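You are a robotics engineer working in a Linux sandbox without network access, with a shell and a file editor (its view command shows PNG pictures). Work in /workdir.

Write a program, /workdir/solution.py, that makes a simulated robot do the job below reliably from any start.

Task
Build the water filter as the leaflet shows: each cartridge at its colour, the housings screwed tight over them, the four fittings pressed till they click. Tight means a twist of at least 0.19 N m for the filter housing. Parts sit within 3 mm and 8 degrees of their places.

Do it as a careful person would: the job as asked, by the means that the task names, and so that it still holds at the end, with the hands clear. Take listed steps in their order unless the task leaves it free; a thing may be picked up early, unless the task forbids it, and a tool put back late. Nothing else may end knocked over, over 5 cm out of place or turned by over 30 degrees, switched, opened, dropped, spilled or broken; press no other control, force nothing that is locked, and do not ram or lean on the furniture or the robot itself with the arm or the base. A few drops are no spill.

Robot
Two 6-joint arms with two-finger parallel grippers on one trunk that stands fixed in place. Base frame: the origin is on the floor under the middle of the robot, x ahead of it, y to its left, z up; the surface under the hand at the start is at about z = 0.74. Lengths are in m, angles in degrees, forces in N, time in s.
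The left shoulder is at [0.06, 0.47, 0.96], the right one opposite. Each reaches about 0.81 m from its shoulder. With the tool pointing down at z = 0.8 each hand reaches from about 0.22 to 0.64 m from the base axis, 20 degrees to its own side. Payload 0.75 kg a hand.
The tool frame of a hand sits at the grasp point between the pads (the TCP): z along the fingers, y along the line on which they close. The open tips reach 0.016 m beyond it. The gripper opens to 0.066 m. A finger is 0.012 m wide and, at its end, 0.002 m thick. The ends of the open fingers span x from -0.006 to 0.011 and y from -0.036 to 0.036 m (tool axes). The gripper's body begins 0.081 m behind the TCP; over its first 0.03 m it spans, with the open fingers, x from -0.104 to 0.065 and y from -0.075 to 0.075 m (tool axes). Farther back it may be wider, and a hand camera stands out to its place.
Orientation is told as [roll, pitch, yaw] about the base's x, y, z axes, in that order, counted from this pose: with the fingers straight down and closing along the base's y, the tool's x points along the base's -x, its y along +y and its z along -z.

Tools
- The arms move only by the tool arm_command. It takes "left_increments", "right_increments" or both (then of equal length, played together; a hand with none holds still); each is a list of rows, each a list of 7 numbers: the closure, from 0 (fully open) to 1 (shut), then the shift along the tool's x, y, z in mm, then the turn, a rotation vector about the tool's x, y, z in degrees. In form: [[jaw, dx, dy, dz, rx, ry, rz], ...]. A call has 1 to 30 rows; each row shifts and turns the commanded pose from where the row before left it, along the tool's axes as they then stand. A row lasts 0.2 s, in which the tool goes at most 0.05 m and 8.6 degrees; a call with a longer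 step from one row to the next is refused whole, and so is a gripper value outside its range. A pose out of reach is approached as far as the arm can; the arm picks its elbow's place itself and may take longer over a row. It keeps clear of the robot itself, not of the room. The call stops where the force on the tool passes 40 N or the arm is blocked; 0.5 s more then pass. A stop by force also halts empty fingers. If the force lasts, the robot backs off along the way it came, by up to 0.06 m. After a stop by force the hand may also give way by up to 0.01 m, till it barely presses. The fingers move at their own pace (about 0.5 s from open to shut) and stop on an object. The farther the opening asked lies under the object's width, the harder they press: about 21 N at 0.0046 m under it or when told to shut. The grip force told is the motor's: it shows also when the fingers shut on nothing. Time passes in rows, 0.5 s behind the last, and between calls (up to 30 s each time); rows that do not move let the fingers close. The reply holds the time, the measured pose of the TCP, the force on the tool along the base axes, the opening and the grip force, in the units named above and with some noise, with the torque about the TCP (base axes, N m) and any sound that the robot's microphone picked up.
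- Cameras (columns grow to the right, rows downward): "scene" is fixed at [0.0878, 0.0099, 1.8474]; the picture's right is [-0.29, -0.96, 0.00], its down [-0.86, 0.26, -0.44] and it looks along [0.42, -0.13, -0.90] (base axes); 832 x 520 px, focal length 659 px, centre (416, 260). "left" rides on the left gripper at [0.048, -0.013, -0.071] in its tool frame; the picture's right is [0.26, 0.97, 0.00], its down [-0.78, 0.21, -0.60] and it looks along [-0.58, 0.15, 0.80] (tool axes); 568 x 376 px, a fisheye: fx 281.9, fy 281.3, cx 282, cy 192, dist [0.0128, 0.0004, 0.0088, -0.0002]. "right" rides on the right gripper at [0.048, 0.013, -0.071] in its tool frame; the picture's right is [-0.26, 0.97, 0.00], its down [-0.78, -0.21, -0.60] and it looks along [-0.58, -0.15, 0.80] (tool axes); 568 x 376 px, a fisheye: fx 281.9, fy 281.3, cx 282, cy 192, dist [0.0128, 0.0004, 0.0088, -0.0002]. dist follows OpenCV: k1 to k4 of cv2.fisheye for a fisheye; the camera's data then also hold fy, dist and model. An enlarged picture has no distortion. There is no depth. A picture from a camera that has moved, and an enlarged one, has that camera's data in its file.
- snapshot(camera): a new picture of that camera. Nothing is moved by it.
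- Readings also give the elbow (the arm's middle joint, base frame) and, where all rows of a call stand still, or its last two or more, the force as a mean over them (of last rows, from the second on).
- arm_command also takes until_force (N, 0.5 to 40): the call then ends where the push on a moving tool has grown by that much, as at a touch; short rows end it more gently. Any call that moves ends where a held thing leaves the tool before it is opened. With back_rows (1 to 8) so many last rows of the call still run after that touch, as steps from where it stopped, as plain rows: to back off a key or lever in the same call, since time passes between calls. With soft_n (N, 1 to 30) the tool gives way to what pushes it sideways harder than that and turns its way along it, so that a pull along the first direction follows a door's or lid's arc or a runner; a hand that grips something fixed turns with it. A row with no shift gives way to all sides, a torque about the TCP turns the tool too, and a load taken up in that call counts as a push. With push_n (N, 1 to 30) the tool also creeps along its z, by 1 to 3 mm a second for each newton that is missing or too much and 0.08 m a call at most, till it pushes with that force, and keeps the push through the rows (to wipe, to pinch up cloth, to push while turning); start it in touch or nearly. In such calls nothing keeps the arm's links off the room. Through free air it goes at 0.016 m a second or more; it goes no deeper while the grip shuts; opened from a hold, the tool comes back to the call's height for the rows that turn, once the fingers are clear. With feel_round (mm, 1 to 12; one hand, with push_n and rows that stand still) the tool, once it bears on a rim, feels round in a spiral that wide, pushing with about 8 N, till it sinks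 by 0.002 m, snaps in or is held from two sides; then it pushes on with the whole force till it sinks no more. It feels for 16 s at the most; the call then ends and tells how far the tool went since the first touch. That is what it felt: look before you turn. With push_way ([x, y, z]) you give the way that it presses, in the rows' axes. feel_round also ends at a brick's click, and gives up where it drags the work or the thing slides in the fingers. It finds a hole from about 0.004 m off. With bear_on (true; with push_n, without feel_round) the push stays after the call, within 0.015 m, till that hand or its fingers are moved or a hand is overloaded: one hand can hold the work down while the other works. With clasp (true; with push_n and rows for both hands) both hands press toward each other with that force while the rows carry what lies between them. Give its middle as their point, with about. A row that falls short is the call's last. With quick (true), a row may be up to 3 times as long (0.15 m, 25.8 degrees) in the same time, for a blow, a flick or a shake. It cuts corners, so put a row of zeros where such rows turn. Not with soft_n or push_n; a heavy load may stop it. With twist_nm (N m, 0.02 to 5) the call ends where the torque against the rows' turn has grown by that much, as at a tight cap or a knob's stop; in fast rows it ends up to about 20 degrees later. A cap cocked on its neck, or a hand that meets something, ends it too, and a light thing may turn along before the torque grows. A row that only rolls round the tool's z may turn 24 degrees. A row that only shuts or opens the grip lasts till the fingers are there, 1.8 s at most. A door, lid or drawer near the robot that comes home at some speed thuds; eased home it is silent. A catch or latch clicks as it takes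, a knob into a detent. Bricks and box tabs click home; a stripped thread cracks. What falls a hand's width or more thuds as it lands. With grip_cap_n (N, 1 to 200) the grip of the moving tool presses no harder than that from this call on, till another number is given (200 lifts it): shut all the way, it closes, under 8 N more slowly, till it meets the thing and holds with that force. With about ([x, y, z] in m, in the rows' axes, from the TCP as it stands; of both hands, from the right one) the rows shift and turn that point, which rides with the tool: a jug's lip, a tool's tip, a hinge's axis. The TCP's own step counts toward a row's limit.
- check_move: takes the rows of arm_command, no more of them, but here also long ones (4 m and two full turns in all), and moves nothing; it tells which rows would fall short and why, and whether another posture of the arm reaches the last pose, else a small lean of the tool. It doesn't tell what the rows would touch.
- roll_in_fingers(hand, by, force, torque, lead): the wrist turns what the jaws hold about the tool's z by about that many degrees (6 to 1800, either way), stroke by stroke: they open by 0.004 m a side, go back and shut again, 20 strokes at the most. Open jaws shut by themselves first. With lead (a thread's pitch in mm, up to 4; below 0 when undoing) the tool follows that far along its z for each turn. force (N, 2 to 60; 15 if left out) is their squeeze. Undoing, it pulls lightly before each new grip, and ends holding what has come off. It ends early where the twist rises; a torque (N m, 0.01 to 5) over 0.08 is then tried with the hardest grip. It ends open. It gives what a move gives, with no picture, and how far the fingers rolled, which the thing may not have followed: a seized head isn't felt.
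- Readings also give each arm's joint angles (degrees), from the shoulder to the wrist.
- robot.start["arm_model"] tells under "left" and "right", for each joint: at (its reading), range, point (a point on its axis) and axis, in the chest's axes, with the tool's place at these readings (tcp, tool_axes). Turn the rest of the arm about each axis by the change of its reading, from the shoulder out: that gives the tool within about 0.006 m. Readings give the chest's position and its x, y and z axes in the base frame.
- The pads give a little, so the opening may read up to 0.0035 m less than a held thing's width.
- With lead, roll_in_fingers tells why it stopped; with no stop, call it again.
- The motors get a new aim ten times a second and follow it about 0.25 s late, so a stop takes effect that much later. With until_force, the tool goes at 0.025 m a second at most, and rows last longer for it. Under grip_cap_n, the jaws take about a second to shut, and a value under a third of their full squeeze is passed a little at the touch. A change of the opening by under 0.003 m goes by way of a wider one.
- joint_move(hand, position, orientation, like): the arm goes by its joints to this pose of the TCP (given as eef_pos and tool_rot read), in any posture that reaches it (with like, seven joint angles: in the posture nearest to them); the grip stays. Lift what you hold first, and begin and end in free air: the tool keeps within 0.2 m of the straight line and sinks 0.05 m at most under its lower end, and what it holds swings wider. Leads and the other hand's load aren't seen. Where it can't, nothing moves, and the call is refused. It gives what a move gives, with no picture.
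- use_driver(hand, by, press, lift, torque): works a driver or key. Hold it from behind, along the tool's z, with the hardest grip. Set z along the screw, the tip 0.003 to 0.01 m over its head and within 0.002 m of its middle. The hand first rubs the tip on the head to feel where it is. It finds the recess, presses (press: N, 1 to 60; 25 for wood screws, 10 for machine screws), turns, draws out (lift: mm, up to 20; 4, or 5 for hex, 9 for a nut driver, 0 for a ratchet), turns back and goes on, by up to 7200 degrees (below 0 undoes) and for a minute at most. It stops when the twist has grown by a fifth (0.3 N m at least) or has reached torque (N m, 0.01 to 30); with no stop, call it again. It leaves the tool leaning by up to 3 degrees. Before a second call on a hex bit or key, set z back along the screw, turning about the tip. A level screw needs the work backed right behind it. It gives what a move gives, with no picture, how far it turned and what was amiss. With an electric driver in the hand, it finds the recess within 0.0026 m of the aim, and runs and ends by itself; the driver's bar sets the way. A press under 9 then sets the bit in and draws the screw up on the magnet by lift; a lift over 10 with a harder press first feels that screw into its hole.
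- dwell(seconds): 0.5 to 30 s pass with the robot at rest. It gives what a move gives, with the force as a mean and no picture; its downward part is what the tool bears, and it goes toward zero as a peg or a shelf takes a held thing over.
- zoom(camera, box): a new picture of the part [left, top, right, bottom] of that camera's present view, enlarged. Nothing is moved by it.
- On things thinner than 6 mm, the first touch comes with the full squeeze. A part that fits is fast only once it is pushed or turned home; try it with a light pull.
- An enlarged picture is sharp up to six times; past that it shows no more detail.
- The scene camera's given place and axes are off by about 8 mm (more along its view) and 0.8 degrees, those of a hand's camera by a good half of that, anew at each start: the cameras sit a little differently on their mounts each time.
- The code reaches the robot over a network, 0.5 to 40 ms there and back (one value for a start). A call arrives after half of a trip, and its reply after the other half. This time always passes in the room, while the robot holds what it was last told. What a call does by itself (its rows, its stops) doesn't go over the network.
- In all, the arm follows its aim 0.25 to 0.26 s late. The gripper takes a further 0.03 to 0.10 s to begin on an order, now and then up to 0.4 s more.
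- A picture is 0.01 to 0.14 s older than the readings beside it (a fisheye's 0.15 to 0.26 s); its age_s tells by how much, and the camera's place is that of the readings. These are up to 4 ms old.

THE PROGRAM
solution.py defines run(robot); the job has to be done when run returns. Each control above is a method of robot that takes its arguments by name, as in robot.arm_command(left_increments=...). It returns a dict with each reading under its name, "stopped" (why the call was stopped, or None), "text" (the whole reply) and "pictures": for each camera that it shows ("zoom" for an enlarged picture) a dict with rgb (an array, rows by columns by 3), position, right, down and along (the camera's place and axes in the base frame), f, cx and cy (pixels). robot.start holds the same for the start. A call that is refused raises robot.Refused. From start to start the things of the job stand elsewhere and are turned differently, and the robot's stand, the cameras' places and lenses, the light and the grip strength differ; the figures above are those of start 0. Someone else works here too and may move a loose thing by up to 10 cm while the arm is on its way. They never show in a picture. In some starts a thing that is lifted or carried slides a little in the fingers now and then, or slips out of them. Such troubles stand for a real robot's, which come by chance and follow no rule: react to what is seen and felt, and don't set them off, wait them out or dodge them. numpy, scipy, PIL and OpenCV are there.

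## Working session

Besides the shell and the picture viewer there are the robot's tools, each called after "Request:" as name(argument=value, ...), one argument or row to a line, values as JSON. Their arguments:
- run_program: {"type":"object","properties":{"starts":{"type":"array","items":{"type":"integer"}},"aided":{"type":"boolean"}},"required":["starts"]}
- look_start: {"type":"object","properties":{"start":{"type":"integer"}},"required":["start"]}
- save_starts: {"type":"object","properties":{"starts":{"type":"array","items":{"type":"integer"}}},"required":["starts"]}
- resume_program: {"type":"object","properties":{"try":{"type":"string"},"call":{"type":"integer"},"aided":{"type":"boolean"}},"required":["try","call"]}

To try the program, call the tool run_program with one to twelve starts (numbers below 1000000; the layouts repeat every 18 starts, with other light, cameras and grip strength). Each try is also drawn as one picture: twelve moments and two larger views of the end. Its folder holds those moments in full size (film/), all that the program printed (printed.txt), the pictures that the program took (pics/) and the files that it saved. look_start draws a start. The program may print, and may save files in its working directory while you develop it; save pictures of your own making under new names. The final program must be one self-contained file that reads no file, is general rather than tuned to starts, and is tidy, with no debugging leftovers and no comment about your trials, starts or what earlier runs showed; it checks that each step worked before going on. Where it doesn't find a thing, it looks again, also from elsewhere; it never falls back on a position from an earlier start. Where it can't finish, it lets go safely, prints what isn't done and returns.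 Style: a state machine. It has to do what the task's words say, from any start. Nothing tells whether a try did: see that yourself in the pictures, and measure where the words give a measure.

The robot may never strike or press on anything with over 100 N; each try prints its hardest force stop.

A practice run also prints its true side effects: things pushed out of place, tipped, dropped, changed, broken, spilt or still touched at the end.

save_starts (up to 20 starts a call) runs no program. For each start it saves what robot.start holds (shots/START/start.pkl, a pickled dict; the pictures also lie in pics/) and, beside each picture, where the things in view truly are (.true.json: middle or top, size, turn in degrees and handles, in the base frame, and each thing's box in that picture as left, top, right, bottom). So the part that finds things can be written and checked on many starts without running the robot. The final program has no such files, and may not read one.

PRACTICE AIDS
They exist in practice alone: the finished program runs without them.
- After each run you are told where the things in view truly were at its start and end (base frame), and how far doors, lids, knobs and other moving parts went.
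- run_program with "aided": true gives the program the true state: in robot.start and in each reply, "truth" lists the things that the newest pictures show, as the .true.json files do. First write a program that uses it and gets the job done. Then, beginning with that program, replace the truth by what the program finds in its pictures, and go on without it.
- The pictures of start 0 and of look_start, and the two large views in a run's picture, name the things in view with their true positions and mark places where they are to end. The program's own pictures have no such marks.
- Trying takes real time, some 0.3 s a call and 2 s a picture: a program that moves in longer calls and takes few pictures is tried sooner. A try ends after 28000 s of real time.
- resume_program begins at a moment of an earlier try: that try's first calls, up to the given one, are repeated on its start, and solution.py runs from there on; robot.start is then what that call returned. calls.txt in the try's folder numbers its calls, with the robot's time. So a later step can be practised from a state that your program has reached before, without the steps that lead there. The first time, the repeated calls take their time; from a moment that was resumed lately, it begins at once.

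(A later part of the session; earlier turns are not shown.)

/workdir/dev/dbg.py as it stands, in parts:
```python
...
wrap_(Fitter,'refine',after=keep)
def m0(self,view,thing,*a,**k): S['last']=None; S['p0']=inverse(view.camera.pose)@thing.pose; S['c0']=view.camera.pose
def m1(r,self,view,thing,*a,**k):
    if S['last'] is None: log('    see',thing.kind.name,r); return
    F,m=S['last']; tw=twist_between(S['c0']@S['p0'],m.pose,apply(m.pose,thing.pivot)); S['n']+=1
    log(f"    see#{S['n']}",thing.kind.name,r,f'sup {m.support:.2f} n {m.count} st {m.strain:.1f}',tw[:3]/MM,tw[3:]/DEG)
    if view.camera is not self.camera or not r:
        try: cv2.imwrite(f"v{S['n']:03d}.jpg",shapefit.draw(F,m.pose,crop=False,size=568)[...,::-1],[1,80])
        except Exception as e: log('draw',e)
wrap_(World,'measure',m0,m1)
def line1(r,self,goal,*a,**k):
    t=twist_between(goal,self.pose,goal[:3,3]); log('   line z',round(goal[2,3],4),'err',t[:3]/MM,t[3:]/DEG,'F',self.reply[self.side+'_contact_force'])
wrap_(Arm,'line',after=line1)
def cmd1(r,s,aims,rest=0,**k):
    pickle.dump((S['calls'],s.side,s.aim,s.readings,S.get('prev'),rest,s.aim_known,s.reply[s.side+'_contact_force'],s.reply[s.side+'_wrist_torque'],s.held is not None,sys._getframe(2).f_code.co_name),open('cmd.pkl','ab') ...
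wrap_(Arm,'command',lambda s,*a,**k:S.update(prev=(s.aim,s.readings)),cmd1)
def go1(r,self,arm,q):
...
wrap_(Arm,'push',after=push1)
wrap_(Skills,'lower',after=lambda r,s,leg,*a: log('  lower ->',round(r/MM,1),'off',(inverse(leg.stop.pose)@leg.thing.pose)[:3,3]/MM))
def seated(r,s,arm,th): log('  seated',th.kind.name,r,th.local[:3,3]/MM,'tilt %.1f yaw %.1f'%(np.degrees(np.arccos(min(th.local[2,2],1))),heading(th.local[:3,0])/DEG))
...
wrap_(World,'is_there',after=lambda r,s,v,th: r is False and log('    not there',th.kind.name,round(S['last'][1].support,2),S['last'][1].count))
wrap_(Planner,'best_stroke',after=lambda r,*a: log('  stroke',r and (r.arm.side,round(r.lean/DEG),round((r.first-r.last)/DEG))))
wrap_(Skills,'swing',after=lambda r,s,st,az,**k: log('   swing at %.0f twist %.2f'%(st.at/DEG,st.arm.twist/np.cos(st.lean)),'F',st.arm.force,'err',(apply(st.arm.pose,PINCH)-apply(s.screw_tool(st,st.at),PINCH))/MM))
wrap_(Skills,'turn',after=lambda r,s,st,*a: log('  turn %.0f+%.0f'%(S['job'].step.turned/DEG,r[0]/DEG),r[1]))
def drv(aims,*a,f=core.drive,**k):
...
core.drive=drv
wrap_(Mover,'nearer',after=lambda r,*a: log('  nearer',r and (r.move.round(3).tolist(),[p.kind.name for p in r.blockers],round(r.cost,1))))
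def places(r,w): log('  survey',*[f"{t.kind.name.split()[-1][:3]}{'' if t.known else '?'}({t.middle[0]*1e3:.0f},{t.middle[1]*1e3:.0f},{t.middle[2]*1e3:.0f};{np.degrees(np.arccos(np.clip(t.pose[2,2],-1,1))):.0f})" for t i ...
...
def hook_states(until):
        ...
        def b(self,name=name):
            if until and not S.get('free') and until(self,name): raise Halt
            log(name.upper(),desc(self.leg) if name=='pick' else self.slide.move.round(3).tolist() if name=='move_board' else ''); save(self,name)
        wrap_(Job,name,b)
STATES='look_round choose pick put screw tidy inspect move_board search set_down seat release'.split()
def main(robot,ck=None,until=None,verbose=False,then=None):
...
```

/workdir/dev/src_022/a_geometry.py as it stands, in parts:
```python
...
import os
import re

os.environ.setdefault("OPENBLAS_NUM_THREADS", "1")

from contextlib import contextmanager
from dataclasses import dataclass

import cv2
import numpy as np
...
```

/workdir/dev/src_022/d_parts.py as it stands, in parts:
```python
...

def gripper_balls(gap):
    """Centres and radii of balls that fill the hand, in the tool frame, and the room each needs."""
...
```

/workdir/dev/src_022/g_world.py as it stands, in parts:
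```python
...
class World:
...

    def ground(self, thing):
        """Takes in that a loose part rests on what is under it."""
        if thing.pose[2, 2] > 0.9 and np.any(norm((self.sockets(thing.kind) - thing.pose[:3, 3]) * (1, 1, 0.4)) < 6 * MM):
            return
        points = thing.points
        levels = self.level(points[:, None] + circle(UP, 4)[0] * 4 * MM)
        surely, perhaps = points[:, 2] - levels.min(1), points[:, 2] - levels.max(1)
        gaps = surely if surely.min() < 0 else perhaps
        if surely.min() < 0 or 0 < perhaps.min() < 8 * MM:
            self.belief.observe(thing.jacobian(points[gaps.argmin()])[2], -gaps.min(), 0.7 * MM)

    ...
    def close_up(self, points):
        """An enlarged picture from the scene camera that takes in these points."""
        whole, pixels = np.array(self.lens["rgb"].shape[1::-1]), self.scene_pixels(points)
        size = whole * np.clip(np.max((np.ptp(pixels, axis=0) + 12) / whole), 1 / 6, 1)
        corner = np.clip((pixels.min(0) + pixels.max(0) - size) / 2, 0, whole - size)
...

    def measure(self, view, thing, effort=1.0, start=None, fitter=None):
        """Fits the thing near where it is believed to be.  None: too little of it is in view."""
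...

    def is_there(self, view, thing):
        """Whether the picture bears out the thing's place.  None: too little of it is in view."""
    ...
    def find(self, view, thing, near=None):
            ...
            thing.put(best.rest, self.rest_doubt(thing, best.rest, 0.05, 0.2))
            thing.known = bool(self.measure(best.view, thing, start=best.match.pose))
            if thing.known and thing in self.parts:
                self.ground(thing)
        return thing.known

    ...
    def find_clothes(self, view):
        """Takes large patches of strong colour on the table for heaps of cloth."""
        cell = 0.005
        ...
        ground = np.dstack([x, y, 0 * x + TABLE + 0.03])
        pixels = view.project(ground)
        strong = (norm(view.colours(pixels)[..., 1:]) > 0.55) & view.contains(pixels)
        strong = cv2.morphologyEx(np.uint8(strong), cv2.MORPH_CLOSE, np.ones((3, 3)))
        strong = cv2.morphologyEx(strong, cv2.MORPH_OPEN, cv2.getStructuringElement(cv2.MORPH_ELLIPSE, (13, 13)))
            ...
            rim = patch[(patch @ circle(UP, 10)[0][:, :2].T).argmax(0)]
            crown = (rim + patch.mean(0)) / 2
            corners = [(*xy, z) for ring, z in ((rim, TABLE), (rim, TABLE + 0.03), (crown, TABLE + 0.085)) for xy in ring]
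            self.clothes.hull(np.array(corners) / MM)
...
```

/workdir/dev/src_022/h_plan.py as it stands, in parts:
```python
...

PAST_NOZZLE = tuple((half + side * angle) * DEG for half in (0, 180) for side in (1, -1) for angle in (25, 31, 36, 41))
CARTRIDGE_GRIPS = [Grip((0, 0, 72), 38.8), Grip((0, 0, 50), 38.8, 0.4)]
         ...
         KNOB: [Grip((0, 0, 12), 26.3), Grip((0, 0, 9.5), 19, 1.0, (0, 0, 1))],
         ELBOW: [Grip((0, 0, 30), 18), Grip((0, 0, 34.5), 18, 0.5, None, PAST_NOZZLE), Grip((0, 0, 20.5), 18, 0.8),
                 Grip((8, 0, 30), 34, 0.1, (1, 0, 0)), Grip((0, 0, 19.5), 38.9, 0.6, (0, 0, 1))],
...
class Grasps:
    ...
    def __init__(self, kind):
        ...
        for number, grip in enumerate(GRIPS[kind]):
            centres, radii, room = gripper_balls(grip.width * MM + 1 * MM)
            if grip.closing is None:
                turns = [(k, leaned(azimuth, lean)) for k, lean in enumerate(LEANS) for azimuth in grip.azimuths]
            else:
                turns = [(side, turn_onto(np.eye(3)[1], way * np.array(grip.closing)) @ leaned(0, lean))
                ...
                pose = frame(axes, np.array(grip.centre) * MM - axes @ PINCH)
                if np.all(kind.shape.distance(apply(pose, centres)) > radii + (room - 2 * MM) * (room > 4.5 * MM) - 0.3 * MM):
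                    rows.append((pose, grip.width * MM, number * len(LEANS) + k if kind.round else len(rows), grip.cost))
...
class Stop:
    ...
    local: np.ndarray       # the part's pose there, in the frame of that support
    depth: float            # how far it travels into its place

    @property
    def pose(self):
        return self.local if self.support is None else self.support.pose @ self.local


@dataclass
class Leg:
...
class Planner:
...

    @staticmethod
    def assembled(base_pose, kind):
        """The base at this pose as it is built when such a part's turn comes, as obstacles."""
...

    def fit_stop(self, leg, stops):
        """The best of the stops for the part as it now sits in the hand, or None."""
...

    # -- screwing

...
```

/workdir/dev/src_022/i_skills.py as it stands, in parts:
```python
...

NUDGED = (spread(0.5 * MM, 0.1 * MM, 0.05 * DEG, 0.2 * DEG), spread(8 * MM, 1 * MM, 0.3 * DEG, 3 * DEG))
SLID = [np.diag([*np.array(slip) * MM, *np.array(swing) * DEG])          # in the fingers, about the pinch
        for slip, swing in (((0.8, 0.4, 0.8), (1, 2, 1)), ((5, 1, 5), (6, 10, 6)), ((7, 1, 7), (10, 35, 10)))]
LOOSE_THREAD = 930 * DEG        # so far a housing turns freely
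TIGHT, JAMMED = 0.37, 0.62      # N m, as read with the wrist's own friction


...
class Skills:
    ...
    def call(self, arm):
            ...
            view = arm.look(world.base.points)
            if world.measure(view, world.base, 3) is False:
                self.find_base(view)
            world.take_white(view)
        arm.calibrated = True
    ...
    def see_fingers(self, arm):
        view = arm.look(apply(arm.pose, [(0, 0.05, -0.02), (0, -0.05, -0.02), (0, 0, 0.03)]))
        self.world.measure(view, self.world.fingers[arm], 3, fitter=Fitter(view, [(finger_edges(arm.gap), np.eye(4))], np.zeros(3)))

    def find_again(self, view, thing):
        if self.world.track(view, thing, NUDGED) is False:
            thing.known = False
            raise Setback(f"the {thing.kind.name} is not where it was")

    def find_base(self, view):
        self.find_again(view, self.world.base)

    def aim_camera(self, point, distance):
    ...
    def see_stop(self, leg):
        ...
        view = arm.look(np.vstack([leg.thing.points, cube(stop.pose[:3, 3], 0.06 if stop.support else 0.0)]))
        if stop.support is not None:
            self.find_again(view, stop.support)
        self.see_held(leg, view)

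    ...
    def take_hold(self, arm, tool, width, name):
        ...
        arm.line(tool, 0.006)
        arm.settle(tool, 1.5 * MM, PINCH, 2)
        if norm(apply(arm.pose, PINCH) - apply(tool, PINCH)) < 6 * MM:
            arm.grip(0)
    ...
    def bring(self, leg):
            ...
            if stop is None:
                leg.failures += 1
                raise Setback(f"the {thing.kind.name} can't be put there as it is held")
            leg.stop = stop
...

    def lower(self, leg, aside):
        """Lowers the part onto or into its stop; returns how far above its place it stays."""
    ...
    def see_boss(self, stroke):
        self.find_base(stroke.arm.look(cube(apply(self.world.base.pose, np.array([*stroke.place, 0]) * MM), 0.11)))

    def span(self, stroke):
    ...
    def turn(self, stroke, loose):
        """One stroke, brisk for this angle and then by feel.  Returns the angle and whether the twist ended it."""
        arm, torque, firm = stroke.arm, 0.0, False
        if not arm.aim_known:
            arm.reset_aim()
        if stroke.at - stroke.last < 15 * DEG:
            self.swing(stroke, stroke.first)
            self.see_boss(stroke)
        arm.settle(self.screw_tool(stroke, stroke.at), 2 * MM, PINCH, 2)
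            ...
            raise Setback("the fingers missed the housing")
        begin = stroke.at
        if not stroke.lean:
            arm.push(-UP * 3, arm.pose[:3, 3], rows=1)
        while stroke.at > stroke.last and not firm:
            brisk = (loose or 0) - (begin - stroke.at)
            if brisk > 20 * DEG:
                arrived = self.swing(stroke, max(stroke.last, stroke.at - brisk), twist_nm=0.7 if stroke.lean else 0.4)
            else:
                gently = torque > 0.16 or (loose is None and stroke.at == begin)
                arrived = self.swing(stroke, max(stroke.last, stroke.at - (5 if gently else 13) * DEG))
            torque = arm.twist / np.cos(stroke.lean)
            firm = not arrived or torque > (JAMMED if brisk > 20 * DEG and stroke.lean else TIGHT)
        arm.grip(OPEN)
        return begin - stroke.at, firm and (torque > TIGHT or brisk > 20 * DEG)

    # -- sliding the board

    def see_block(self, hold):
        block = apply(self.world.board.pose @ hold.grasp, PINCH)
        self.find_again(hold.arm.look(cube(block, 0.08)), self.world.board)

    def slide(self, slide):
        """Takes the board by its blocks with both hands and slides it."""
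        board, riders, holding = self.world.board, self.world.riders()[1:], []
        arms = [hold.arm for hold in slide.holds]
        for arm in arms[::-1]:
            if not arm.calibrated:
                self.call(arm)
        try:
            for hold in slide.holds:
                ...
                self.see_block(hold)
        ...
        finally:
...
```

View /workdir/pics/a.png

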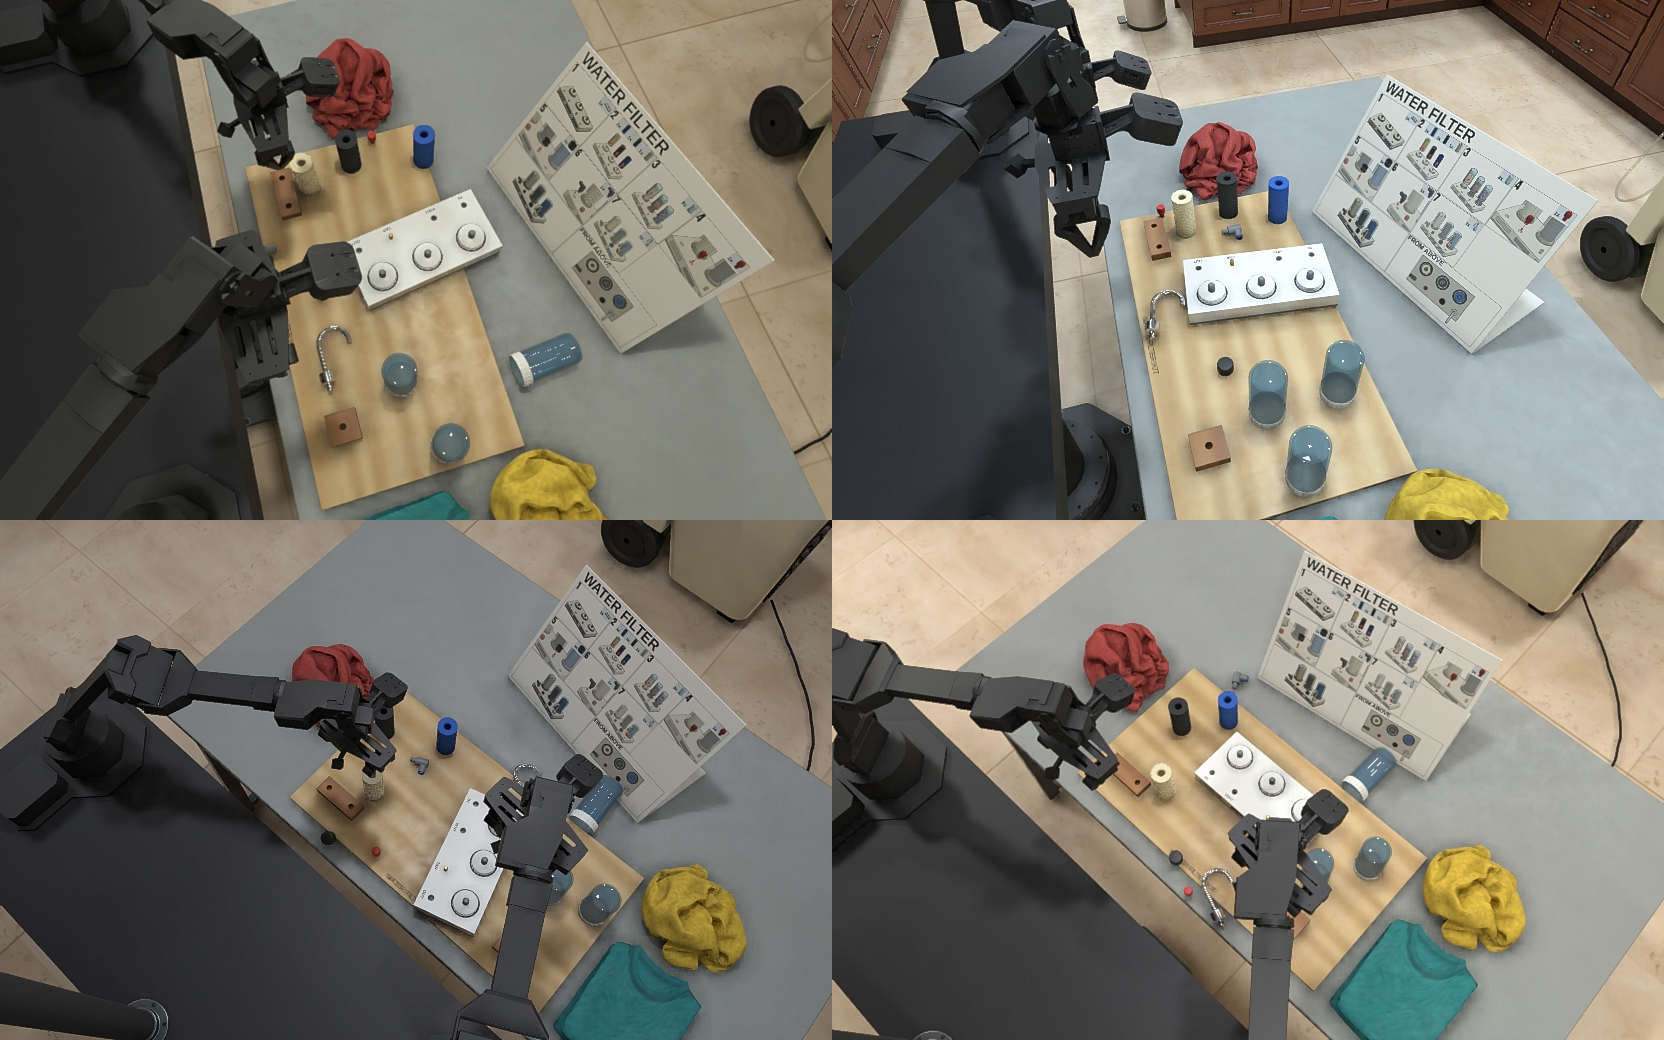

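```bash
cd /workdir/dev; cat > e30.py <<'E'
from ed import *
edit('src/a_geometry.py',("import re\n","import re\nimport time\n"))
edit('src/f_arm.py',('''that takes in these points."""
        local = apply(inverse(self.camera.pose), points)''','''that takes in these points."""
        time.sleep(0.3)         # a picture is older than the readings beside it, so the arm must have come to rest
        local = apply(inverse(self.camera.pose), points)'''))

# ---- world
between('src/g_world.py','    def ground(self, thing):','        points = thing.points\n        levels','''    def ground(self, thing):
        """Takes in that a loose part stands in a hole, or rests on what is under it."""
        misses = norm((self.sockets(thing.kind) - thing.pose[:3, 3]) * (1, 1, 0.4))
        if thing.pose[2, 2] > 0.9 and np.any(misses < 6 * MM):
            support = self.board if misses.argmin() < len(HOLDERS) else self.base
            for axis, doubt in enumerate(np.array([1, 1, 1.5 if support is self.board else 4]) * MM):
                foot, socket = thing.pose[:3, 3], self.sockets(thing.kind)[misses.argmin()]
                self.belief.observe((thing.jacobian(foot) - support.jacobian(foot))[axis], (socket - foot)[axis], doubt)
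            return
''')
between('src/g_world.py','    def measure(self, view','    def is_there(','''    def expectation(self, view, thing):
        """How the thing's pose before the camera depends on the errors, and the covariance of that pose."""
        jacobian = thing.jacobian(thing.middle) - view.camera.jacobian(thing.middle)
        return jacobian, jacobian @ self.belief.covariance @ jacobian.T + spread(0.15 * MM, tilt=0.05 * DEG) ** 2

    def match(self, view, thing, fitter, effort, start=None):
        """Fits the thing near where it is believed to be.  None: the picture doesn't bear that out."""
        doubt = np.linalg.cholesky(self.expectation(view, thing)[1])
        match = fitter.fit(thing.pose, doubt, effort) if start is None else fitter.refine(start, thing.pose, doubt, (3, 2))
        return match if match.support > thing.kind.support and match.strain < 6.5 else None

    def take_in(self, view, thing, match):
        self.belief.update(*self.expectation(view, thing), twist_between(thing.pose, match.pose, thing.middle), match.information)
        if thing in self.parts and thing.parent is None:
            self.ground(thing)

    def track(self, view, thing, doubts, fitter=None, effort=1):
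        """Measures the thing, allowing for greater movement while that fits clearly better.

        Returns whether it was found; None if too little of it is in view.
        """
        fitter, kept = fitter or self.fitter(view, thing), self.belief.covariance.copy()
        if len(fitter.outline(thing.pose)[0]) < 20:
            return None
        best = None
        for number, doubt in enumerate(doubts):
            thing.loosen(doubt)
            match = self.match(view, thing, fitter, effort + number)
            self.belief.covariance = kept.copy()
            if best and (match is None or match.support < best[0].support + 0.08):
                break
            best = match and (match, doubt)
            if match and match.support > thing.kind.support + 0.3:
                break
        if best:
            thing.loosen(best[1])
            self.take_in(view, thing, best[0])
        return bool(best)

''')
edit('src/g_world.py',('''            thing.known = bool(self.measure(best.view, thing, start=best.match.pose))
            if thing.known and thing in self.parts:
                self.ground(thing)
''','''            match = self.match(best.view, thing, self.fitter(best.view, thing), 1, best.match.pose)
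            if match and match.count >= 20:
                thing.known = True
                self.take_in(best.view, thing, match)
'''),
('''        """Takes large patches of strong colour on the table for heaps of cloth."""''','''        """Takes large patches of strong colour, and table beside the board that is out of view, for heaps of cloth."""'''),
('''        pixels = view.project(ground)
        strong = (norm(view.colours(pixels)[..., 1:]) > 0.55) & view.contains(pixels)
''','''        pixels, local = view.project(ground), np.abs(apply(inverse(self.board.pose), ground))
        beside = (np.abs(local[..., 0] - 0.44) < 0.115) & (local[..., 1] < 0.23) & self.board.known
        strong = np.where(view.contains(pixels), norm(view.colours(pixels)[..., 1:]) > 0.55, beside)
'''),
('''            crown = (rim + patch.mean(0)) / 2
''','''            crown = rim + (patch.mean(0) - rim) * np.minimum(0.05 / norm(patch.mean(0) - rim), 0.5)[:, None]
'''))

# ---- planning
edit('src/h_plan.py',
('''PAST_NOZZLE =''','''ALONG_NOZZLE = tuple((half + angle) * DEG for half in (0, 180) for angle in (-15, -7, 0, 7, 15))
PAST_NOZZLE ='''),
('''ELBOW: [Grip((0, 0, 30), 18), Grip(''','''ELBOW: [Grip((0, 0, 30), 18, 0.0, None, ALONG_NOZZLE), Grip('''),
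('''            centres, radii, room = gripper_balls(grip.width * MM + 1 * MM)
''','''            centres, radii, room = gripper_balls(grip.width * MM + 1 * MM)
            centres = np.vstack([centres, pad_points(grip.width * MM)])
            radii = np.append(radii + (room - 2 * MM) * (room > 4.5 * MM), np.zeros(len(centres) - len(radii)))
'''),
('''> radii + (room - 2 * MM) * (room > 4.5 * MM) - 0.3 * MM):''','''> radii - 0.3 * MM):'''),
('''    depth: float            # how far it travels into its place

    @property
    def pose(self):
        return self.local if self.support is None else self.support.pose @ self.local
''','''    depth: float            # how far it travels into its place
    slant: np.ndarray = None        # how it may be out of line on its way in, in its own frame

    @property
    def pose(self):
        pose = self.local if self.support is None else self.support.pose @ self.local
        return pose if self.slant is None else pose @ self.slant
'''))
between('src/h_plan.py','    def fit_stop(','    # -- screwing','''    def fit_stop(self, leg, stops, fees=(0.0,)):
        """The best of the stops for the part as it now sits in the hand, or None."""
        thing = leg.thing
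        spins = [(0.3 * (k > 0), frame(rot_z(k * 7.5 * DEG))) for k in range(48 if thing.kind.round else 1)]
        slants = [(0.4 * abs(angle), frame(rot(thing.local[1, :3] * angle * DEG))) for angle in (0, 2.5, -2.5, 5, -5)]
        options = [(fee + turning + leaning, Stop(stop.support, stop.local @ spin, stop.depth, slant))
                   for stop, fee in zip(stops, fees) for turning, spin in spins
                   for leaning, slant in (slants if stop.depth and thing.kind in FITTING_SEATS else slants[:1])]
        costs, stops = zip(*options)
        tools = raised(np.array([stop.pose for stop in stops]) @ inverse(thing.local), GRAZE)
        costs += self.tool_costs(leg.arm, tools, leg.width, self.obstacles(thing), max(stop.depth for stop in stops) + 0.015, True)
        return stops[costs.argmin()] if np.isfinite(costs.min()) else None

    def other_stop(self, leg, seat, holes):
        """The best place for a held part that can't go where it was meant to, or None."""
        thing, kind, obstacles = leg.thing, leg.thing.kind, self.obstacles(leg.thing)
        stops = self.level_stops(thing, obstacles) + (self.hole_stops(thing, obstacles) if holes else [])
        onward = []
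        if stops:
            onward = self.costs_onward(kind, stops, self.stop_costs(kind, stops, obstacles, True), self.seat_costs(kind, seat, obstacles))
        return self.fit_stop(leg, stops + [leg.origin], np.append(np.minimum(onward, 20), 20))

''')
edit('src/d_parts.py',('''def gripper_balls(gap):''','''def pad_points(gap):
    """Points on the inner faces of the fingers, in the tool frame."""
    sections = [(z, *finger_section(z)) for z in range(16, -21, -4)]
    return np.array([(x, side * (gap / MM / 2 + y), z) for z, x0, x1, y, _ in sections for x in np.linspace(x0, x1, 4) for side in (1, -1)]) * MM


def gripper_balls(gap):'''))

# ---- sliding
between('src/h_slide.py','@dataclass\nclass Hold',None,'''@dataclass
class Hold:
    """One hand's grip on a block of the board or a post of the base."""
    arm: Arm
    grasp: np.ndarray       # the tool's pose in the frame of what it holds
    width: float


@dataclass
class Slide:
    """The hands take the board by its blocks, or the base by a post, and slide it with all that is on it."""
    thing: Thing
    motion: np.ndarray
    holds: list
    blockers: list          # parts that must be out of the way first
    cost: float

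    @property
    def move(self):
        """How far the board goes."""
        return self.motion[:3, 3] * (self.thing.kind is BOARD)


class Mover:
    """Plans slides that bring the work within reach.  The base is too heavy to carry, but it rides on the board."""

    LONG_BLOCK = [((x, -105.3, 8), 37.5, azimuth) for x in (-274, -255, -235, -216, -197) for azimuth in (0, 180)]
    SQUARE_BLOCK = [((205.2, -105.5, 8), 51, azimuth) for azimuth in (0, 90, 180, 270)]
    NEAREST = 0.255         # the blocks stay this far ahead, for the hands to clear the trunk

    def __init__(self, world, planner):
        self.world, self.planner = world, planner
        self.hardships = {}

    def hardship(self, motion):
        """How hard the job is with the base moved so, a little reach to spare, and the turn that screwing may give it."""
        base, planner = shift((0.012, 0, 0)) @ motion @ self.world.base.pose, self.planner
        key = tuple(base[:2, [0, 3]].round(2).ravel())
        if key not in self.hardships:
            built = planner.assembled(base, HOUSING) + [(TRUNK, np.eye(4))]
            strokes = [planner.best_stroke(base, place, built[:k + 1] + built[k + 2:]) for k, place in enumerate(BOSSES)]
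            costs = [np.inf if stroke is None else (stroke.lean > 0) * (130 * DEG / (stroke.first - stroke.last)) ** 2 for stroke in strokes]
            for pose in (base, base @ frame(rot_z(-6 * DEG))) if any(costs) else (base, base):
                costs += [planner.costs_at(kind, [pose @ seat.pose], planner.assembled(pose, kind) + built[-1:], 0.04).min()
                          for kind, seat in FITTING_SEATS.items()]
            self.hardships[key] = np.minimum(costs, [30] * 3 + [15] * 8).sum()
        return self.hardships[key]

    def best_hold(self, arm, thing, grips, motion, parts, fees):
        """The hold that costs least, with that cost and the parts that are in its way."""
        world, planner, best = self.world, self.planner, (np.inf, None, [])
        for place, width, azimuth in grips:
            axes = np.array([leaned(azimuth * DEG, lean * DEG) for lean in (0, -15, 15, -30, 30, -45, 45)])
            grasps = np.array([frame(turn, np.array(place) * MM - turn @ PINCH) for turn in axes])
            tools = thing.pose @ grasps
            costs = planner.tool_costs(arm, tools, width * MM, planner.obstacles(*parts), HOVER)
            costs += planner.tool_costs(arm, motion @ tools, width * MM, planner.obstacles(world.board, world.base, *parts), HOVER, True)
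            centres, radii, room = gripper_balls(opening_for(width * MM))
            ways = [raised(tools, 0.02), tools] + [motion @ tools] * (thing is world.base)
            points = np.concatenate([place_points(poses, centres) for poses in ways], 1)
            met = np.array([np.min(part.distance(points) - np.tile(radii + room, len(ways)), 1) < 3 * MM for part in parts])
            met = met.reshape(-1, len(axes))
            costs += fees @ met
            k = costs.argmin()
            if costs[k] < best[0]:
                best = costs[k], Hold(arm, grasps[k], width * MM), [part for part, hit in zip(parts, met[:, k]) if hit]
        return best

    def arrange(self, thing, motion, hands, is_swept, fixed):
        """A slide of the thing by these arms and grips, or None.  The fixed parts can't be put aside."""
        parts = [part for part in self.world.parts if part.known and part.parent is None]
        fees = np.array([1000.0 if part in fixed else 1.0 for part in parts])
        costs, holds, met = zip(*(self.best_hold(arm, thing, grips, motion, parts, fees) for arm, grips in hands))
        slide = Slide(thing, motion, list(holds), sum(met, []), 2 + sum(costs))
        for part, fee in zip(parts, fees):
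            if part not in slide.blockers and (is_swept(part) or (part not in fixed and self.planner.is_crowded(part, slide.move))):
                slide.blockers.append(part)
                slide.cost += fee
        return slide if slide.cost < 1000 else None

    def shift_board(self, move, fixed):
        """A slide of the board by so much, or None."""
        board = self.world.board

        def is_swept(part):
            local = apply(inverse(board.pose), part.points)
            ahead = local[:, 1] * np.sign(move @ board.pose[:3, 1])
            return np.any((np.abs(local[:, 0]) < 0.33) & (ahead > 0.168) & (ahead < 0.18 + norm(move)) & (local[:, 2] < 0))
        return self.arrange(board, shift(move), zip(self.world.arms, (self.SQUARE_BLOCK, self.LONG_BLOCK)), is_swept, fixed)

    def turn_base(self, post, motion, fixed):
        """A slide of the base, drawn by the post on this boss, or None.  No foot may cross the board's edge."""
        world, base = self.world, self.world.base

        def is_swept(thing):
            return BASE.shape.distance(apply(inverse(motion @ base.pose), thing.points)).min() < 6 * MM
        feet = apply(base.pose, np.array([(x, y, 0) for x in (-118, 118) for y in (-50, 50)]) * MM)
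        before, after = (np.abs(apply(inverse(world.board.pose), points)[:, 1]) - 0.17 for points in (feet, apply(motion, feet)))
        if np.any((before * after < 0) | (np.abs(after) < np.minimum(np.abs(before), 0.012))) or is_swept(world.board):
            return None
        if world.leaflet.known and world.leaflet.distance(apply(motion, base.points)).min() < 0.01:
            return None
        grips = [((*post, 16), 12.6, azimuth) for azimuth in range(0, 360, 30)]
        slides = [self.arrange(base, motion, [(arm, grips)], is_swept, fixed) for arm in world.arms]
        return min(filter(None, slides), key=lambda slide: slide.cost, default=None)

    def most_useful(self, options):
        """Of these motions of the base, each with a fee and a way to plan its slide, the slide that pays best; or None."""
        least, best = self.hardship(np.eye(4)), None
        for motion, fee, plan in options:
            if least > fee + 2.5 and self.hardship(motion) + fee + 2 < least:
                slide = plan()
                if slide is not None and slide.cost + fee + self.hardship(motion) < least:
                    least, best = slide.cost + fee + self.hardship(motion), slide
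        return best

    def nearer(self, fixed):
        """A slide of the board toward the robot, if one pays."""
        board = self.world.board.pose
        most = min(apply(board, np.array(HOLDERS) * MM)[:, 0].min() - self.NEAREST, 0.11)
        lengths = [length for length in (0.03, 0.06, 0.085) if length < most - 0.01] + [most] * int(most > 0.02)
        moves = [-unit(board[:3, 1] * (1, 1, 0)) * length for length in lengths]
        return self.most_useful([(shift(move), 5 * norm(move), partial(self.shift_board, move, fixed)) for move in moves])

    def handier(self, home, fixed):
        """A turn of the base about one of its ends, if one pays; it stays near its home on the board."""
        base, options = self.world.base.pose, []
        for post in BOSSES[::2]:
            for angle in np.array([10, -10, 18, -18]) * DEG:
                motion = moved(np.eye(4), np.eye(6)[5] * angle, apply(base, (-post[0] * MM, 0, 0)))
                if np.all(np.array(gap_between(self.world.board.pose @ home, motion @ base)) < (0.033, 21 * DEG)):
                    options.append((motion, 3 + abs(angle), partial(self.turn_base, post, motion, fixed)))
        return self.most_useful(options)

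    @staticmethod
    def spaces(slide):
        """The room that a slide needs for the hands, and for a base that is turned, as shapes."""
        thing, shapes = slide.thing, []
        turned = [np.eye(4)] + [slide.motion] * (thing.kind is BASE)
        for hold in slide.holds:
            centres, radii, _ = gripper_balls(opening_for(hold.width))
            balls = apply(thing.pose @ hold.grasp, centres)[:, None] + radii[:, None, None] * np.vstack([np.eye(3), -np.eye(3)])
            shapes.append(Shape().hull(np.vstack([apply(motion, balls.reshape(-1, 3)) for motion in turned]) / MM))
        return shapes + [Shape().hull(apply(motion, thing.points) / MM) for motion in turned[1:]]
''')
edit('src/h_slide.py',('# -------------------------------------------------------------------------- moving the board','# --------------------------------------------------------------- moving the board and the base'))
edit('src/a_geometry.py',("from dataclasses import dataclass\n","from dataclasses import dataclass\nfrom functools import partial\n"))

# ---- skills
edit('src/i_skills.py',
('''NUDGED = (spread(0.5 * MM, 0.1 * MM, 0.05 * DEG, 0.2 * DEG), spread(8 * MM, 1 * MM, 0.3 * DEG, 3 * DEG))
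''','''NUDGED = [spread(0.5 * MM, 0.1 * MM, 0.05 * DEG, 0.2 * DEG), spread(7 * MM, 1 * MM, 0.3 * DEG, 3 * DEG),
          spread(15 * MM, 2 * MM, 1 * DEG, 8 * DEG)]
'''),
('''            if world.measure(view, world.base, 3) is False:
                self.find_base(view)
''','''            self.find_again(view, world.base, 3)
'''),
('''        self.world.measure(view, self.world.fingers[arm], 3, fitter=Fitter(view, [(finger_edges(arm.gap), np.eye(4))], np.zeros(3)))

    def find_again(self, view, thing):
        if self.world.track(view, thing, NUDGED) is False:
            thing.known = False
            raise Setback(f"the {thing.kind.name} is not where it was")

    def find_base(self, view):
        self.find_again(view, self.world.base)
''','''        self.world.track(view, self.world.fingers[arm], [spread(0)], Fitter(view, [(finger_edges(arm.gap), np.eye(4))], np.zeros(3)), 3)

    def find_again(self, view, thing, effort=1):
        """Measures the base or the board; returns whether enough of it is in view."""
        seen = self.world.track(view, thing, NUDGED, effort=effort)
        if seen is False:
            thing.known = False
            raise Setback(f"the {thing.kind.name} is not where it was")
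        return seen
'''),
('''        if stop.support is not None:
            self.find_again(view, stop.support)
''','''        if stop.support is not None and not self.find_again(view, stop.support):
            self.find_again(arm.look(stop.support.points), stop.support)
'''),
('''        self.find_base(view)
        return self.world.track(view, thing, (spread''','''        self.find_again(view, self.world.base)
        return self.world.track(view, thing, (spread'''),
('''        arm.settle(tool, 1.5 * MM, PINCH, 2)
''','''        if apply(arm.pose, PINCH)[2] < apply(tool, PINCH)[2] + 4.5 * MM:
            arm.settle(tool, 1.5 * MM, PINCH, 2)
'''),
('''                leg.failures += 1
                raise Setback(f"the {thing.kind.name} can't be put''','''                leg.failures += 2
                raise Setback(f"the {thing.kind.name} can't be put'''))
between('src/i_skills.py','    def lower(self, leg, aside):','    @staticmethod\n    def press','''    def ease_in(self, leg):
        """Pushes lightly, giving way to the sides; returns whether the part sinks."""
        before = self.height_over(leg)
        for force in (5, 9):
            leg.arm.push(-UP * force, leg.thing.pose[:3, 3], rows=2)
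        return self.height_over(leg) < before - 1.8 * MM

    def lower(self, leg, aside):
        """Lowers the part onto or into its stop; returns how far above its place it stays."""
        arm, thing, stop = leg.arm, leg.thing, leg.stop
        rest = stop.pose @ inverse(thing.local)
        arm.settle(shift(aside + UP * self.height_over(leg)) @ rest, (0.7 if stop.depth else 4) * MM, thing.local[:3, 3], 2)
        stages = [(stop.depth - 0.005, 0.003), (stop.depth - 0.011, 0.003), (0.008, 0.01), (-0.004, 0.004)]
        for height, step in stages if stop.depth else [(-0.003, 0.005)]:
            if self.height_over(leg) > height + 1.5 * MM:
                arm.line(shift(aside + UP * height) @ rest, step, free=False)
                if stop.depth and self.height_over(leg) > max(height + 3 * MM, 5 * MM):
                    if not self.ease_in(leg):
                        break
                    aside = (thing.pose - stop.pose)[:3, 3] * (1, 1, 0)
        return self.height_over(leg)

    @staticmethod
    def likeliest(leg, contacts):
        """How far aside to aim, given the joint readings at which the part has met the rim of its place.

        A camera judges distance least well; the height of the contacts tells how it has erred.
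        """
        arm, thing, stop = leg.arm, leg.thing, leg.stop
        if not contacts:
            return np.zeros(3)
        feet = np.array([(arm.tool_at(readings + arm.errors[:6]) @ thing.local - stop.pose)[:3, 3] for readings in contacts])
        capture = (1.5 if thing.kind in FITTING_SEATS else 3.5) * MM
        draws = np.random.default_rng(0).standard_normal((1200, 4))
        errors = 0.9 * capture * draws[:, :3] + 2.3 * MM * draws[:, 3:] * unit((thing.pose - arm.camera.pose)[:3, 3])
        odds = np.exp(-0.5 * ((np.clip(np.median(feet[:, 2]) - stop.depth, -0.003, 0.003) - errors[:, 2]) / (1.5 * MM)) ** 2)
        odds *= np.prod(1 - 0.85 * np.exp(-(norm((errors[:, None] - feet)[..., :2]) / capture) ** 4), 1)
        return errors[np.argmax(np.exp(-(norm((errors[:, None] - errors)[..., :2]) / capture) ** 2) @ odds)] * (1, 1, 0)

    def put(self, leg):
        """Sets the held part in its stop, trying round it if need be, and keeps hold of it."""
        arm, thing, contacts = leg.arm, leg.thing, []
        for attempt in range(16):
            if attempt % 4 == 0:
                self.bring(leg)
            height = self.lower(leg, self.likeliest(leg, contacts))
            self.check_hold(leg)
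            if height < 6 * MM or not leg.stop.depth:
                return
            contacts.append(arm.readings)
            arm.line(raised(arm.pose, max(leg.stop.depth - height, 0) + 0.006), 0.006, rest=1)
            if attempt % 2 == 0:
                self.see_stop(leg)
        leg.failures += 1
        raise Setback(f"the {thing.kind.name} does not go in")

''')
edit('src/i_skills.py',
('''        self.find_base(stroke.arm.look(cube(apply(self.world.base.pose, np.array([*stroke.place, 0]) * MM), 0.11)))
''','''        base = self.world.base
        self.find_again(stroke.arm.look(cube(apply(base.pose, np.array([*stroke.place, 0]) * MM), 0.11)), base)
'''),
('''            self.swing(stroke, stroke.first)
''','''            self.swing(stroke, stroke.first, rest=1)
'''),
('''        """One stroke, brisk for this angle and then by feel.  Returns the angle and whether the twist ended it."""''',
'''        """One stroke, brisk for this angle and then by feel.  Returns the angle and whether the twist ended it.

        A leaning hand feels less well, and looks now and then whether the base turns along.
        """'''),
('''        begin = stroke.at
''','''        begin = stroke.at
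        end = max(stroke.last, begin - max(loose or 0, 0) - (10 if loose is None else 65) * DEG) if stroke.lean else stroke.last
'''),
('''        while stroke.at > stroke.last and not firm:''','''        while stroke.at > end + 0.1 * DEG and not firm:'''),
('''                arrived = self.swing(stroke, max(stroke.last, stroke.at - brisk),''','''                arrived = self.swing(stroke, max(end, stroke.at - brisk),'''),
('''                arrived = self.swing(stroke, max(stroke.last, stroke.at - (5''','''                arrived = self.swing(stroke, max(end, stroke.at - (5'''),
('''        arm.grip(OPEN)
        return begin''','''        arm.grip(OPEN)
        if firm or end > stroke.last:
            self.see_boss(stroke)
        return begin'''))
between('src/i_skills.py','    # -- sliding the board',None,'''    # -- sliding

    def see_hold(self, thing, hold):
        self.find_again(hold.arm.look(cube(apply(thing.pose @ hold.grasp, PINCH), 0.08)), thing)

    def slide(self, slide):
        """Takes hold of the board or the base, and slides it."""
        thing, holding = slide.thing, []
        riders = self.world.riders()[1:] if thing.kind is BOARD else []
        arms = [hold.arm for hold in slide.holds]
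        for arm in arms[::-1]:
            if len(arms) == 1 or not arm.calibrated:
                self.call(arm)
        try:
            for hold in slide.holds:
                hold.arm.jaw = 1 - opening_for(hold.width) / OPEN
                self.go(hold.arm, hold.arm.solve(raised(thing.pose @ hold.grasp, HOVER)))
                self.see_hold(thing, hold)
                hold.arm.settle(raised(thing.pose @ hold.grasp, HOVER), 5 * MM, PINCH, 1)
                self.take_hold(hold.arm, thing.pose @ hold.grasp, hold.width, thing.kind.name)
                holding.append(hold)
            goals = {arm: slide.motion @ arm.pose for arm in arms}
            count = int(gap_between(arms[0].pose, goals[arms[0]])[0] / 0.005) + 1
            drive({arm: arm.aims(arm.straight(goal, count), True) for arm, goal in goals.items()}, rest=2)
            short = np.mean([apply(goal, PINCH) - apply(arm.pose, PINCH) for arm, goal in goals.items()], 0) * (1, 1, 0)
        finally:
            for hold in holding:
                hold.arm.push(UP * 0.1, apply(hold.arm.pose, PINCH), rows=1)
            for hold in holding:
                self.let_go(hold.arm, hold.width)
        for rider in riders:
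            rider.pass_to(thing)
        thing.local = shift(-short) @ slide.motion @ thing.local
        thing.loosen(spread(2 * MM, 0.2 * MM, 0.1 * DEG, (0.5 if riders else 3) * DEG))
        try:
            for hold in slide.holds:
                self.see_hold(thing, hold)
        finally:
            for rider in riders:
                rider.pass_to(None)
''')

# ---- job
edit('src/j_job.py',
('''HOME = 0.035                # so near to where it stood the board is to end''','''HOME = 0.035                # so near to where they stood the board and the base are to end'''),
('''        self.step = self.leg = self.slide = self.stroke = self.board_home = None
        self.efforts, self.slides, self.inspections, self.ready = 0, 0, 0, False
        self.put_aside, self.searched, self.hidden = [], [], []
''','''        self.step = self.leg = self.slide = self.stroke = None
        self.efforts, self.inspections, self.ready = 0, 0, False
        self.put_aside, self.slid, self.searched, self.hidden = [], [], [], []
        self.homes = {}         # where the board and the base stood at first
'''),
('''    def due(self):''','''    def strayed(self):
        return any(gap_between(home, thing.pose)[0] > HOME for thing, home in self.homes.items())

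    def due(self):'''),
('''        if self.board_home is None:
            self.board_home = world.board.middle
        fixed = [part for part in world.parts if self.put_aside.count(part) > 2]
        self.slide = self.mover.nearer(fixed) if self.slides < 2 and self.efforts < 10 else None
        if self.slide and self.slide.blockers:
            spaces = self.mover.hand_spaces(self.slide)
            return self.pick if self.aside(self.slide.blockers[0], spaces, self.slide.move) else self.make_room
        if self.slide:
            return self.move_board
''','''        self.homes = self.homes or {thing: thing.pose for thing in (world.board, world.base)}
        fixed = [part for part in world.parts if self.put_aside.count(part) > 2]
        self.slide = self.mover.nearer(fixed) if self.slid.count(world.board) < 2 and self.efforts < 10 else None
        if self.slide is None and world.base not in self.slid and self.efforts < 12:
            self.slide = self.mover.handier(inverse(self.homes[world.board]) @ self.homes[world.base], fixed)
        if self.slide and self.slide.blockers:
            return self.pick if self.aside(self.slide.blockers[0], self.mover.spaces(self.slide), self.slide.move) else self.make_room
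        if self.slide:
            return self.move_work
'''),
('''    def move_board(self):
        self.skills.slide(self.slide)
        self.slides += 1
''','''    def move_work(self):
        self.skills.slide(self.slide)
        self.slid.append(self.slide.thing)
'''),
('''        leg, planner = self.leg, self.planner
        stop = planner.fit_stop(leg, planner.level_stops(leg.thing, planner.obstacles(leg.thing)) + [leg.origin])
        if stop is not None and leg.failures < 6:
''','''        leg = self.leg
        stop = self.planner.other_stop(leg, self.seat_of(leg.thing), leg.failures < 6)
        if stop is not None and leg.failures < 12:
'''),
('''        """One stroke.  The housing is tight once fresh grips can hardly turn it; a leaning hand feels less well."""
        step, needed = self.step, 3 if self.stroke.lean else 1
        angle, step.firm = self.skills.turn(self.stroke, None if step.firm else LOOSE_THREAD - step.turned)
        step.turned += max(angle, 5 * DEG)
        step.proofs = step.proofs + 1 if step.firm and angle < 22 * DEG else 0
        tight = step.proofs >= needed + 3 * (step.turned < LOOSE_THREAD)
''','''        """One stroke.  The housing is tight once fresh grips can hardly turn it, or turn the base along."""
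        step, base = self.step, self.world.base
        before, leaning = base.pose, self.stroke.lean > 0
        angle, step.firm = self.skills.turn(self.stroke, None if step.firm else LOOSE_THREAD - step.turned)
        along = max(heading((inverse(base.pose) @ before)[:3, 0]), 0)
        step.turned += max(angle - along, 5 * DEG)
        dragged = along > 3.5 * DEG and step.turned > WHOLE_THREAD
        step.proofs = step.proofs + 1 if dragged or (step.firm and angle < 22 * DEG) else 0
        step.firm = step.firm or dragged
        tight = step.proofs > leaning + leaning * (step.turned < WHOLE_THREAD) + 3 * (step.turned < LOOSE_THREAD)
'''),
('''        skills.find_base(view)
''','''        skills.find_again(view, world.base)
'''),
('''        if self.board_home is None or not world.base.known:
''','''        if not self.homes or not world.base.known:
'''),
('''        move = (self.board_home - world.board.middle) * (1, 1, 0)
        self.slide = self.mover.slide(move, world.parts) if world.board.known and norm(move) > HOME and self.slides < 5 else None
        if self.slide is None:
            return self.report
        self.skills.slide(self.slide)
        self.slides += 1
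''','''        move = (self.homes[world.board] - world.board.pose)[:3, 3] * (1, 1, 0)
        needed = world.board.known and self.strayed() and norm(move) > 0.012 and len(self.slid) < 6
        self.slide = self.mover.shift_board(move, world.parts) if needed else None
        if self.slide is None:
            return self.report
        self.skills.slide(self.slide)
        self.slid.append(world.board)
'''),
('''        if self.board_home is not None and norm(self.board_home - self.world.board.middle) > HOME:
            left.append("putting the board back")
''','''        if any(gap_between(home, thing.pose)[0] > 0.045 for thing, home in self.homes.items()):
            left.append("putting the board and the base back")
'''))
edit('src/i_skills.py',('''LOOSE_THREAD = 930 * DEG        # so far a housing turns freely
''','''LOOSE_THREAD = 930 * DEG        # so far a housing turns freely
WHOLE_THREAD = 1060 * DEG       # and about here it meets its seal
'''))

# ---- dev hooks
between('dev/dbg.py','def m0(','def line1','''def m0(self,view,thing,*a,**k): S['last']=None; S['p0']=inverse(view.camera.pose)@thing.pose; S['c0']=view.camera.pose
def m1(r,self,view,thing,*a,**k):
    if S['last'] is None: log('    see',thing.kind.name,r); return
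    F,m=S['last']; tw=twist_between(S['c0']@S['p0'],m.pose,apply(m.pose,thing.pivot)); S['n']+=1
    log(f"    see#{S['n']}",thing.kind.name,bool(r),f'sup {m.support:.2f} n {m.count} st {m.strain:.1f}',tw[:3]/MM,tw[3:]/DEG)
    if view.camera is not self.camera or not r:
        try: cv2.imwrite(f"v{S['n']:03d}.jpg",shapefit.draw(F,m.pose,crop=False,size=568)[...,::-1],[1,80])
        except Exception as e: log('draw',e)
wrap_(World,'match',m0,m1)
def tr0(s,view,thing,*a,**k): S['n0']=S['n']; S['q0']=thing.pose
def tr1(r,s,view,thing,*a,**k):
    if r is None: log('    see',thing.kind.name,'None')
    elif S['n']-S['n0']>1 and r: log('    took',thing.kind.name,twist_between(S['q0'],thing.pose,thing.middle)/(MM,MM,MM,DEG,DEG,DEG))
wrap_(World,'track',tr0,tr1)
''')
edit('dev/dbg.py',("wrap_(Planner,'best_stroke',after=lambda r,*a: log('  stroke',r and (r.arm.side,round(r.lean/DEG),round((r.first-r.last)/DEG))))",
"wrap_(Skills,'span',before=lambda s,r: log('  stroke',r.arm.side,round(r.lean/DEG),round((r.first-r.last)/DEG)))"),
("wrap_(Skills,'lower',after=lambda r,s,leg,*a: log('  lower ->',round(r/MM,1),'off',(inverse(leg.stop.pose)@leg.thing.pose)[:3,3]/MM))",
"wrap_(Skills,'lower',after=lambda r,s,leg,aside: log('  lower',leg.thing.kind.name,'->',round(r/MM,1),'aside',aside[:2]/MM,'off',(leg.thing.pose-leg.stop.pose)[:3,3]/MM,'sight',unit((leg.thing.pose-leg.arm.camera.pose)[:3,3])))\nwrap_(Skills,'ease_in',before=lambda s,leg: S.update(h=s.height_over(leg)),after=lambda r,s,leg: log('   ease',r,round(S['h']/MM,1),round(s.height_over(leg)/MM,1)))"),
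("wrap_(Mover,'nearer',after=lambda r,*a: log('  nearer',r and (r.move.round(3).tolist(),[p.kind.name for p in r.blockers],round(r.cost,1))))",
"def sld(r): return r and (r.thing.kind.name,round(float(r.move[0]),3),round(heading(r.motion[:,0])/DEG),[p.kind.name for p in r.blockers],round(float(r.cost),1))\nwrap_(Mover,'most_useful',after=lambda r,s,*a: log('  useful',round(s.hardship(np.eye(4)),1),sld(r),r and round(s.hardship(r.motion),1)))"),
("self.slide.move.round(3).tolist() if name=='move_board'","sld(self.slide) if name=='move_work'"),
("inspect move_board search","inspect move_work search"),
("log('  turn %.0f+%.0f'%(S['job'].step.turned/DEG,r[0]/DEG),r[1]))","log('  turn %.0f+%.0f'%(S['job'].step.turned/DEG,r[0]/DEG),r[1],'yaw %.1f'%(heading(s.world.base.pose[:,0])/DEG)))"))
E
python3 e30.py && cd .. && python3 build.py && cd dev && python3 -c "import dbg" && cat plan.py ../all.sh all.sh 2>/dev/null | head -80; grep -n "measure\|find_base" ../src/*.py
```

```text
from fake import *
def load(n):
    R=type('R',(),{})(); R.start=pickle.load(open(f'/workdir/shots/{n}/start.pkl','rb')); W=World(R); poses,W.clothes=pickle.load(open(f'w{n}.pkl','rb'))
    for th,(k,p) in zip(W.things,poses): th.known=k; th.put(p,spread(.002))
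    return W
def desc(leg,th):
    if leg is None: return 'NONE'
    a=th.pose@leg.grasp; T=leg.stop.pose@leg.grasp
    return f"{leg.arm.side[0]}{np.degrees(np.arccos(-a[2,2])):.0f}>{np.degrees(np.arccos(-T[2,2])):.0f}{'t' if leg.stop.support is None else 'h' if leg.stop.support.kind is BOARD else ''}"
def seat_of(th): return CARTRIDGE_SEATS.get(th.kind) or FITTING_SEATS.get(th.kind) or HOUSING_SEATS[1]
nm=lambda th: th.kind.name.split()[-1][:2]
def prepare(W,P,out):
    M=Mover(W,P); aside=[]
    for k in range(9):
        d=M.nearer([p for p in W.parts if aside.count(p)>2])
        if d is None: break
        if d.blockers:
            th=d.blockers[0]; leg=P.leg_aside(th,seat_of(th),M.hand_spaces(d),d.move); out.append(f'clear-{nm(th)}:{desc(leg,th)}'); aside+=[th]
            if leg: th.put(leg.stop.pose,spread(.001))
        else:
            for t in W.riders(): t.local=shift(d.move)@t.local
            out.append(f'SLIDE({d.move[0]*100:.1f};{d.cost:.1f})')
    for th in W.parts[6:]:
        if P.is_crowded(th,np.zeros(3)):
            leg=P.leg_aside(th,seat_of(th),[],np.zeros(3)); out.append(f'early-{nm(th)}:{desc(leg,th)}')
            if leg: th.put(leg.stop.pose,spread(.001))
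if __name__=='__main__':
  P=None
  for n in map(int,sys.argv[1:]):
    W=load(n); t=time.time()
    if P is None: P=Planner(W)
    P.world=W; out=[]; prepare(W,P,out); out.append(f'{time.time()-t:.0f}s')
    def do(th,seat):
        o=[]
        for k in range(4):
            leg=P.next_leg(th,seat); o.append(desc(leg,th)+(f'({leg.cost:.1f})' if leg and k==0 else ''))
            if leg is None or leg.stop.support is W.base: break
            th.put(leg.stop.pose,spread(.001))
        th.put(seat.pose,spread(.001),W.base); out.append(nm(th)+':'+','.join(o))
    for th in W.parts[:3]: do(th,CARTRIDGE_SEATS[th.kind])
    seats=sorted(HOUSING_SEATS,key=lambda s:-norm(apply(W.base.pose,s.pose[:3,3])-W.arms[0].shoulder))
    for th,seat in zip(sorted(W.parts[3:6],key=lambda t:t.middle[0]),seats):
        do(th,seat); inner=[c for c in W.parts[:3] if CARTRIDGE_SEATS[c.kind].place==seat.place]
        s=P.best_stroke(W.base.pose,seat.place,P.obstacles(th,*inner)); out.append('[NONE]' if s is None else f'[{s.arm.side[0]}{s.lean/DEG:.0f}/{(s.first-s.last)/DEG:.0f}]')
    for th in W.parts[6:]: do(th,FITTING_SEATS[th.kind])
    print(n,f'{time.time()-t:.0f}s',*out,flush=True)
(python3 $1 0 1 2 3 4 5 6 7 8 > /tmp/a.txt 2>&1 &  python3 $1 9 10 11 12 13 14 15 16 17 > /tmp/b.txt 2>&1; wait); cat /tmp/a.txt /tmp/b.txt | cut -c1-420
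../src/a_geometry.py:3:Every part has a shape model.  The scene camera finds the parts, the hand cameras measure each
```

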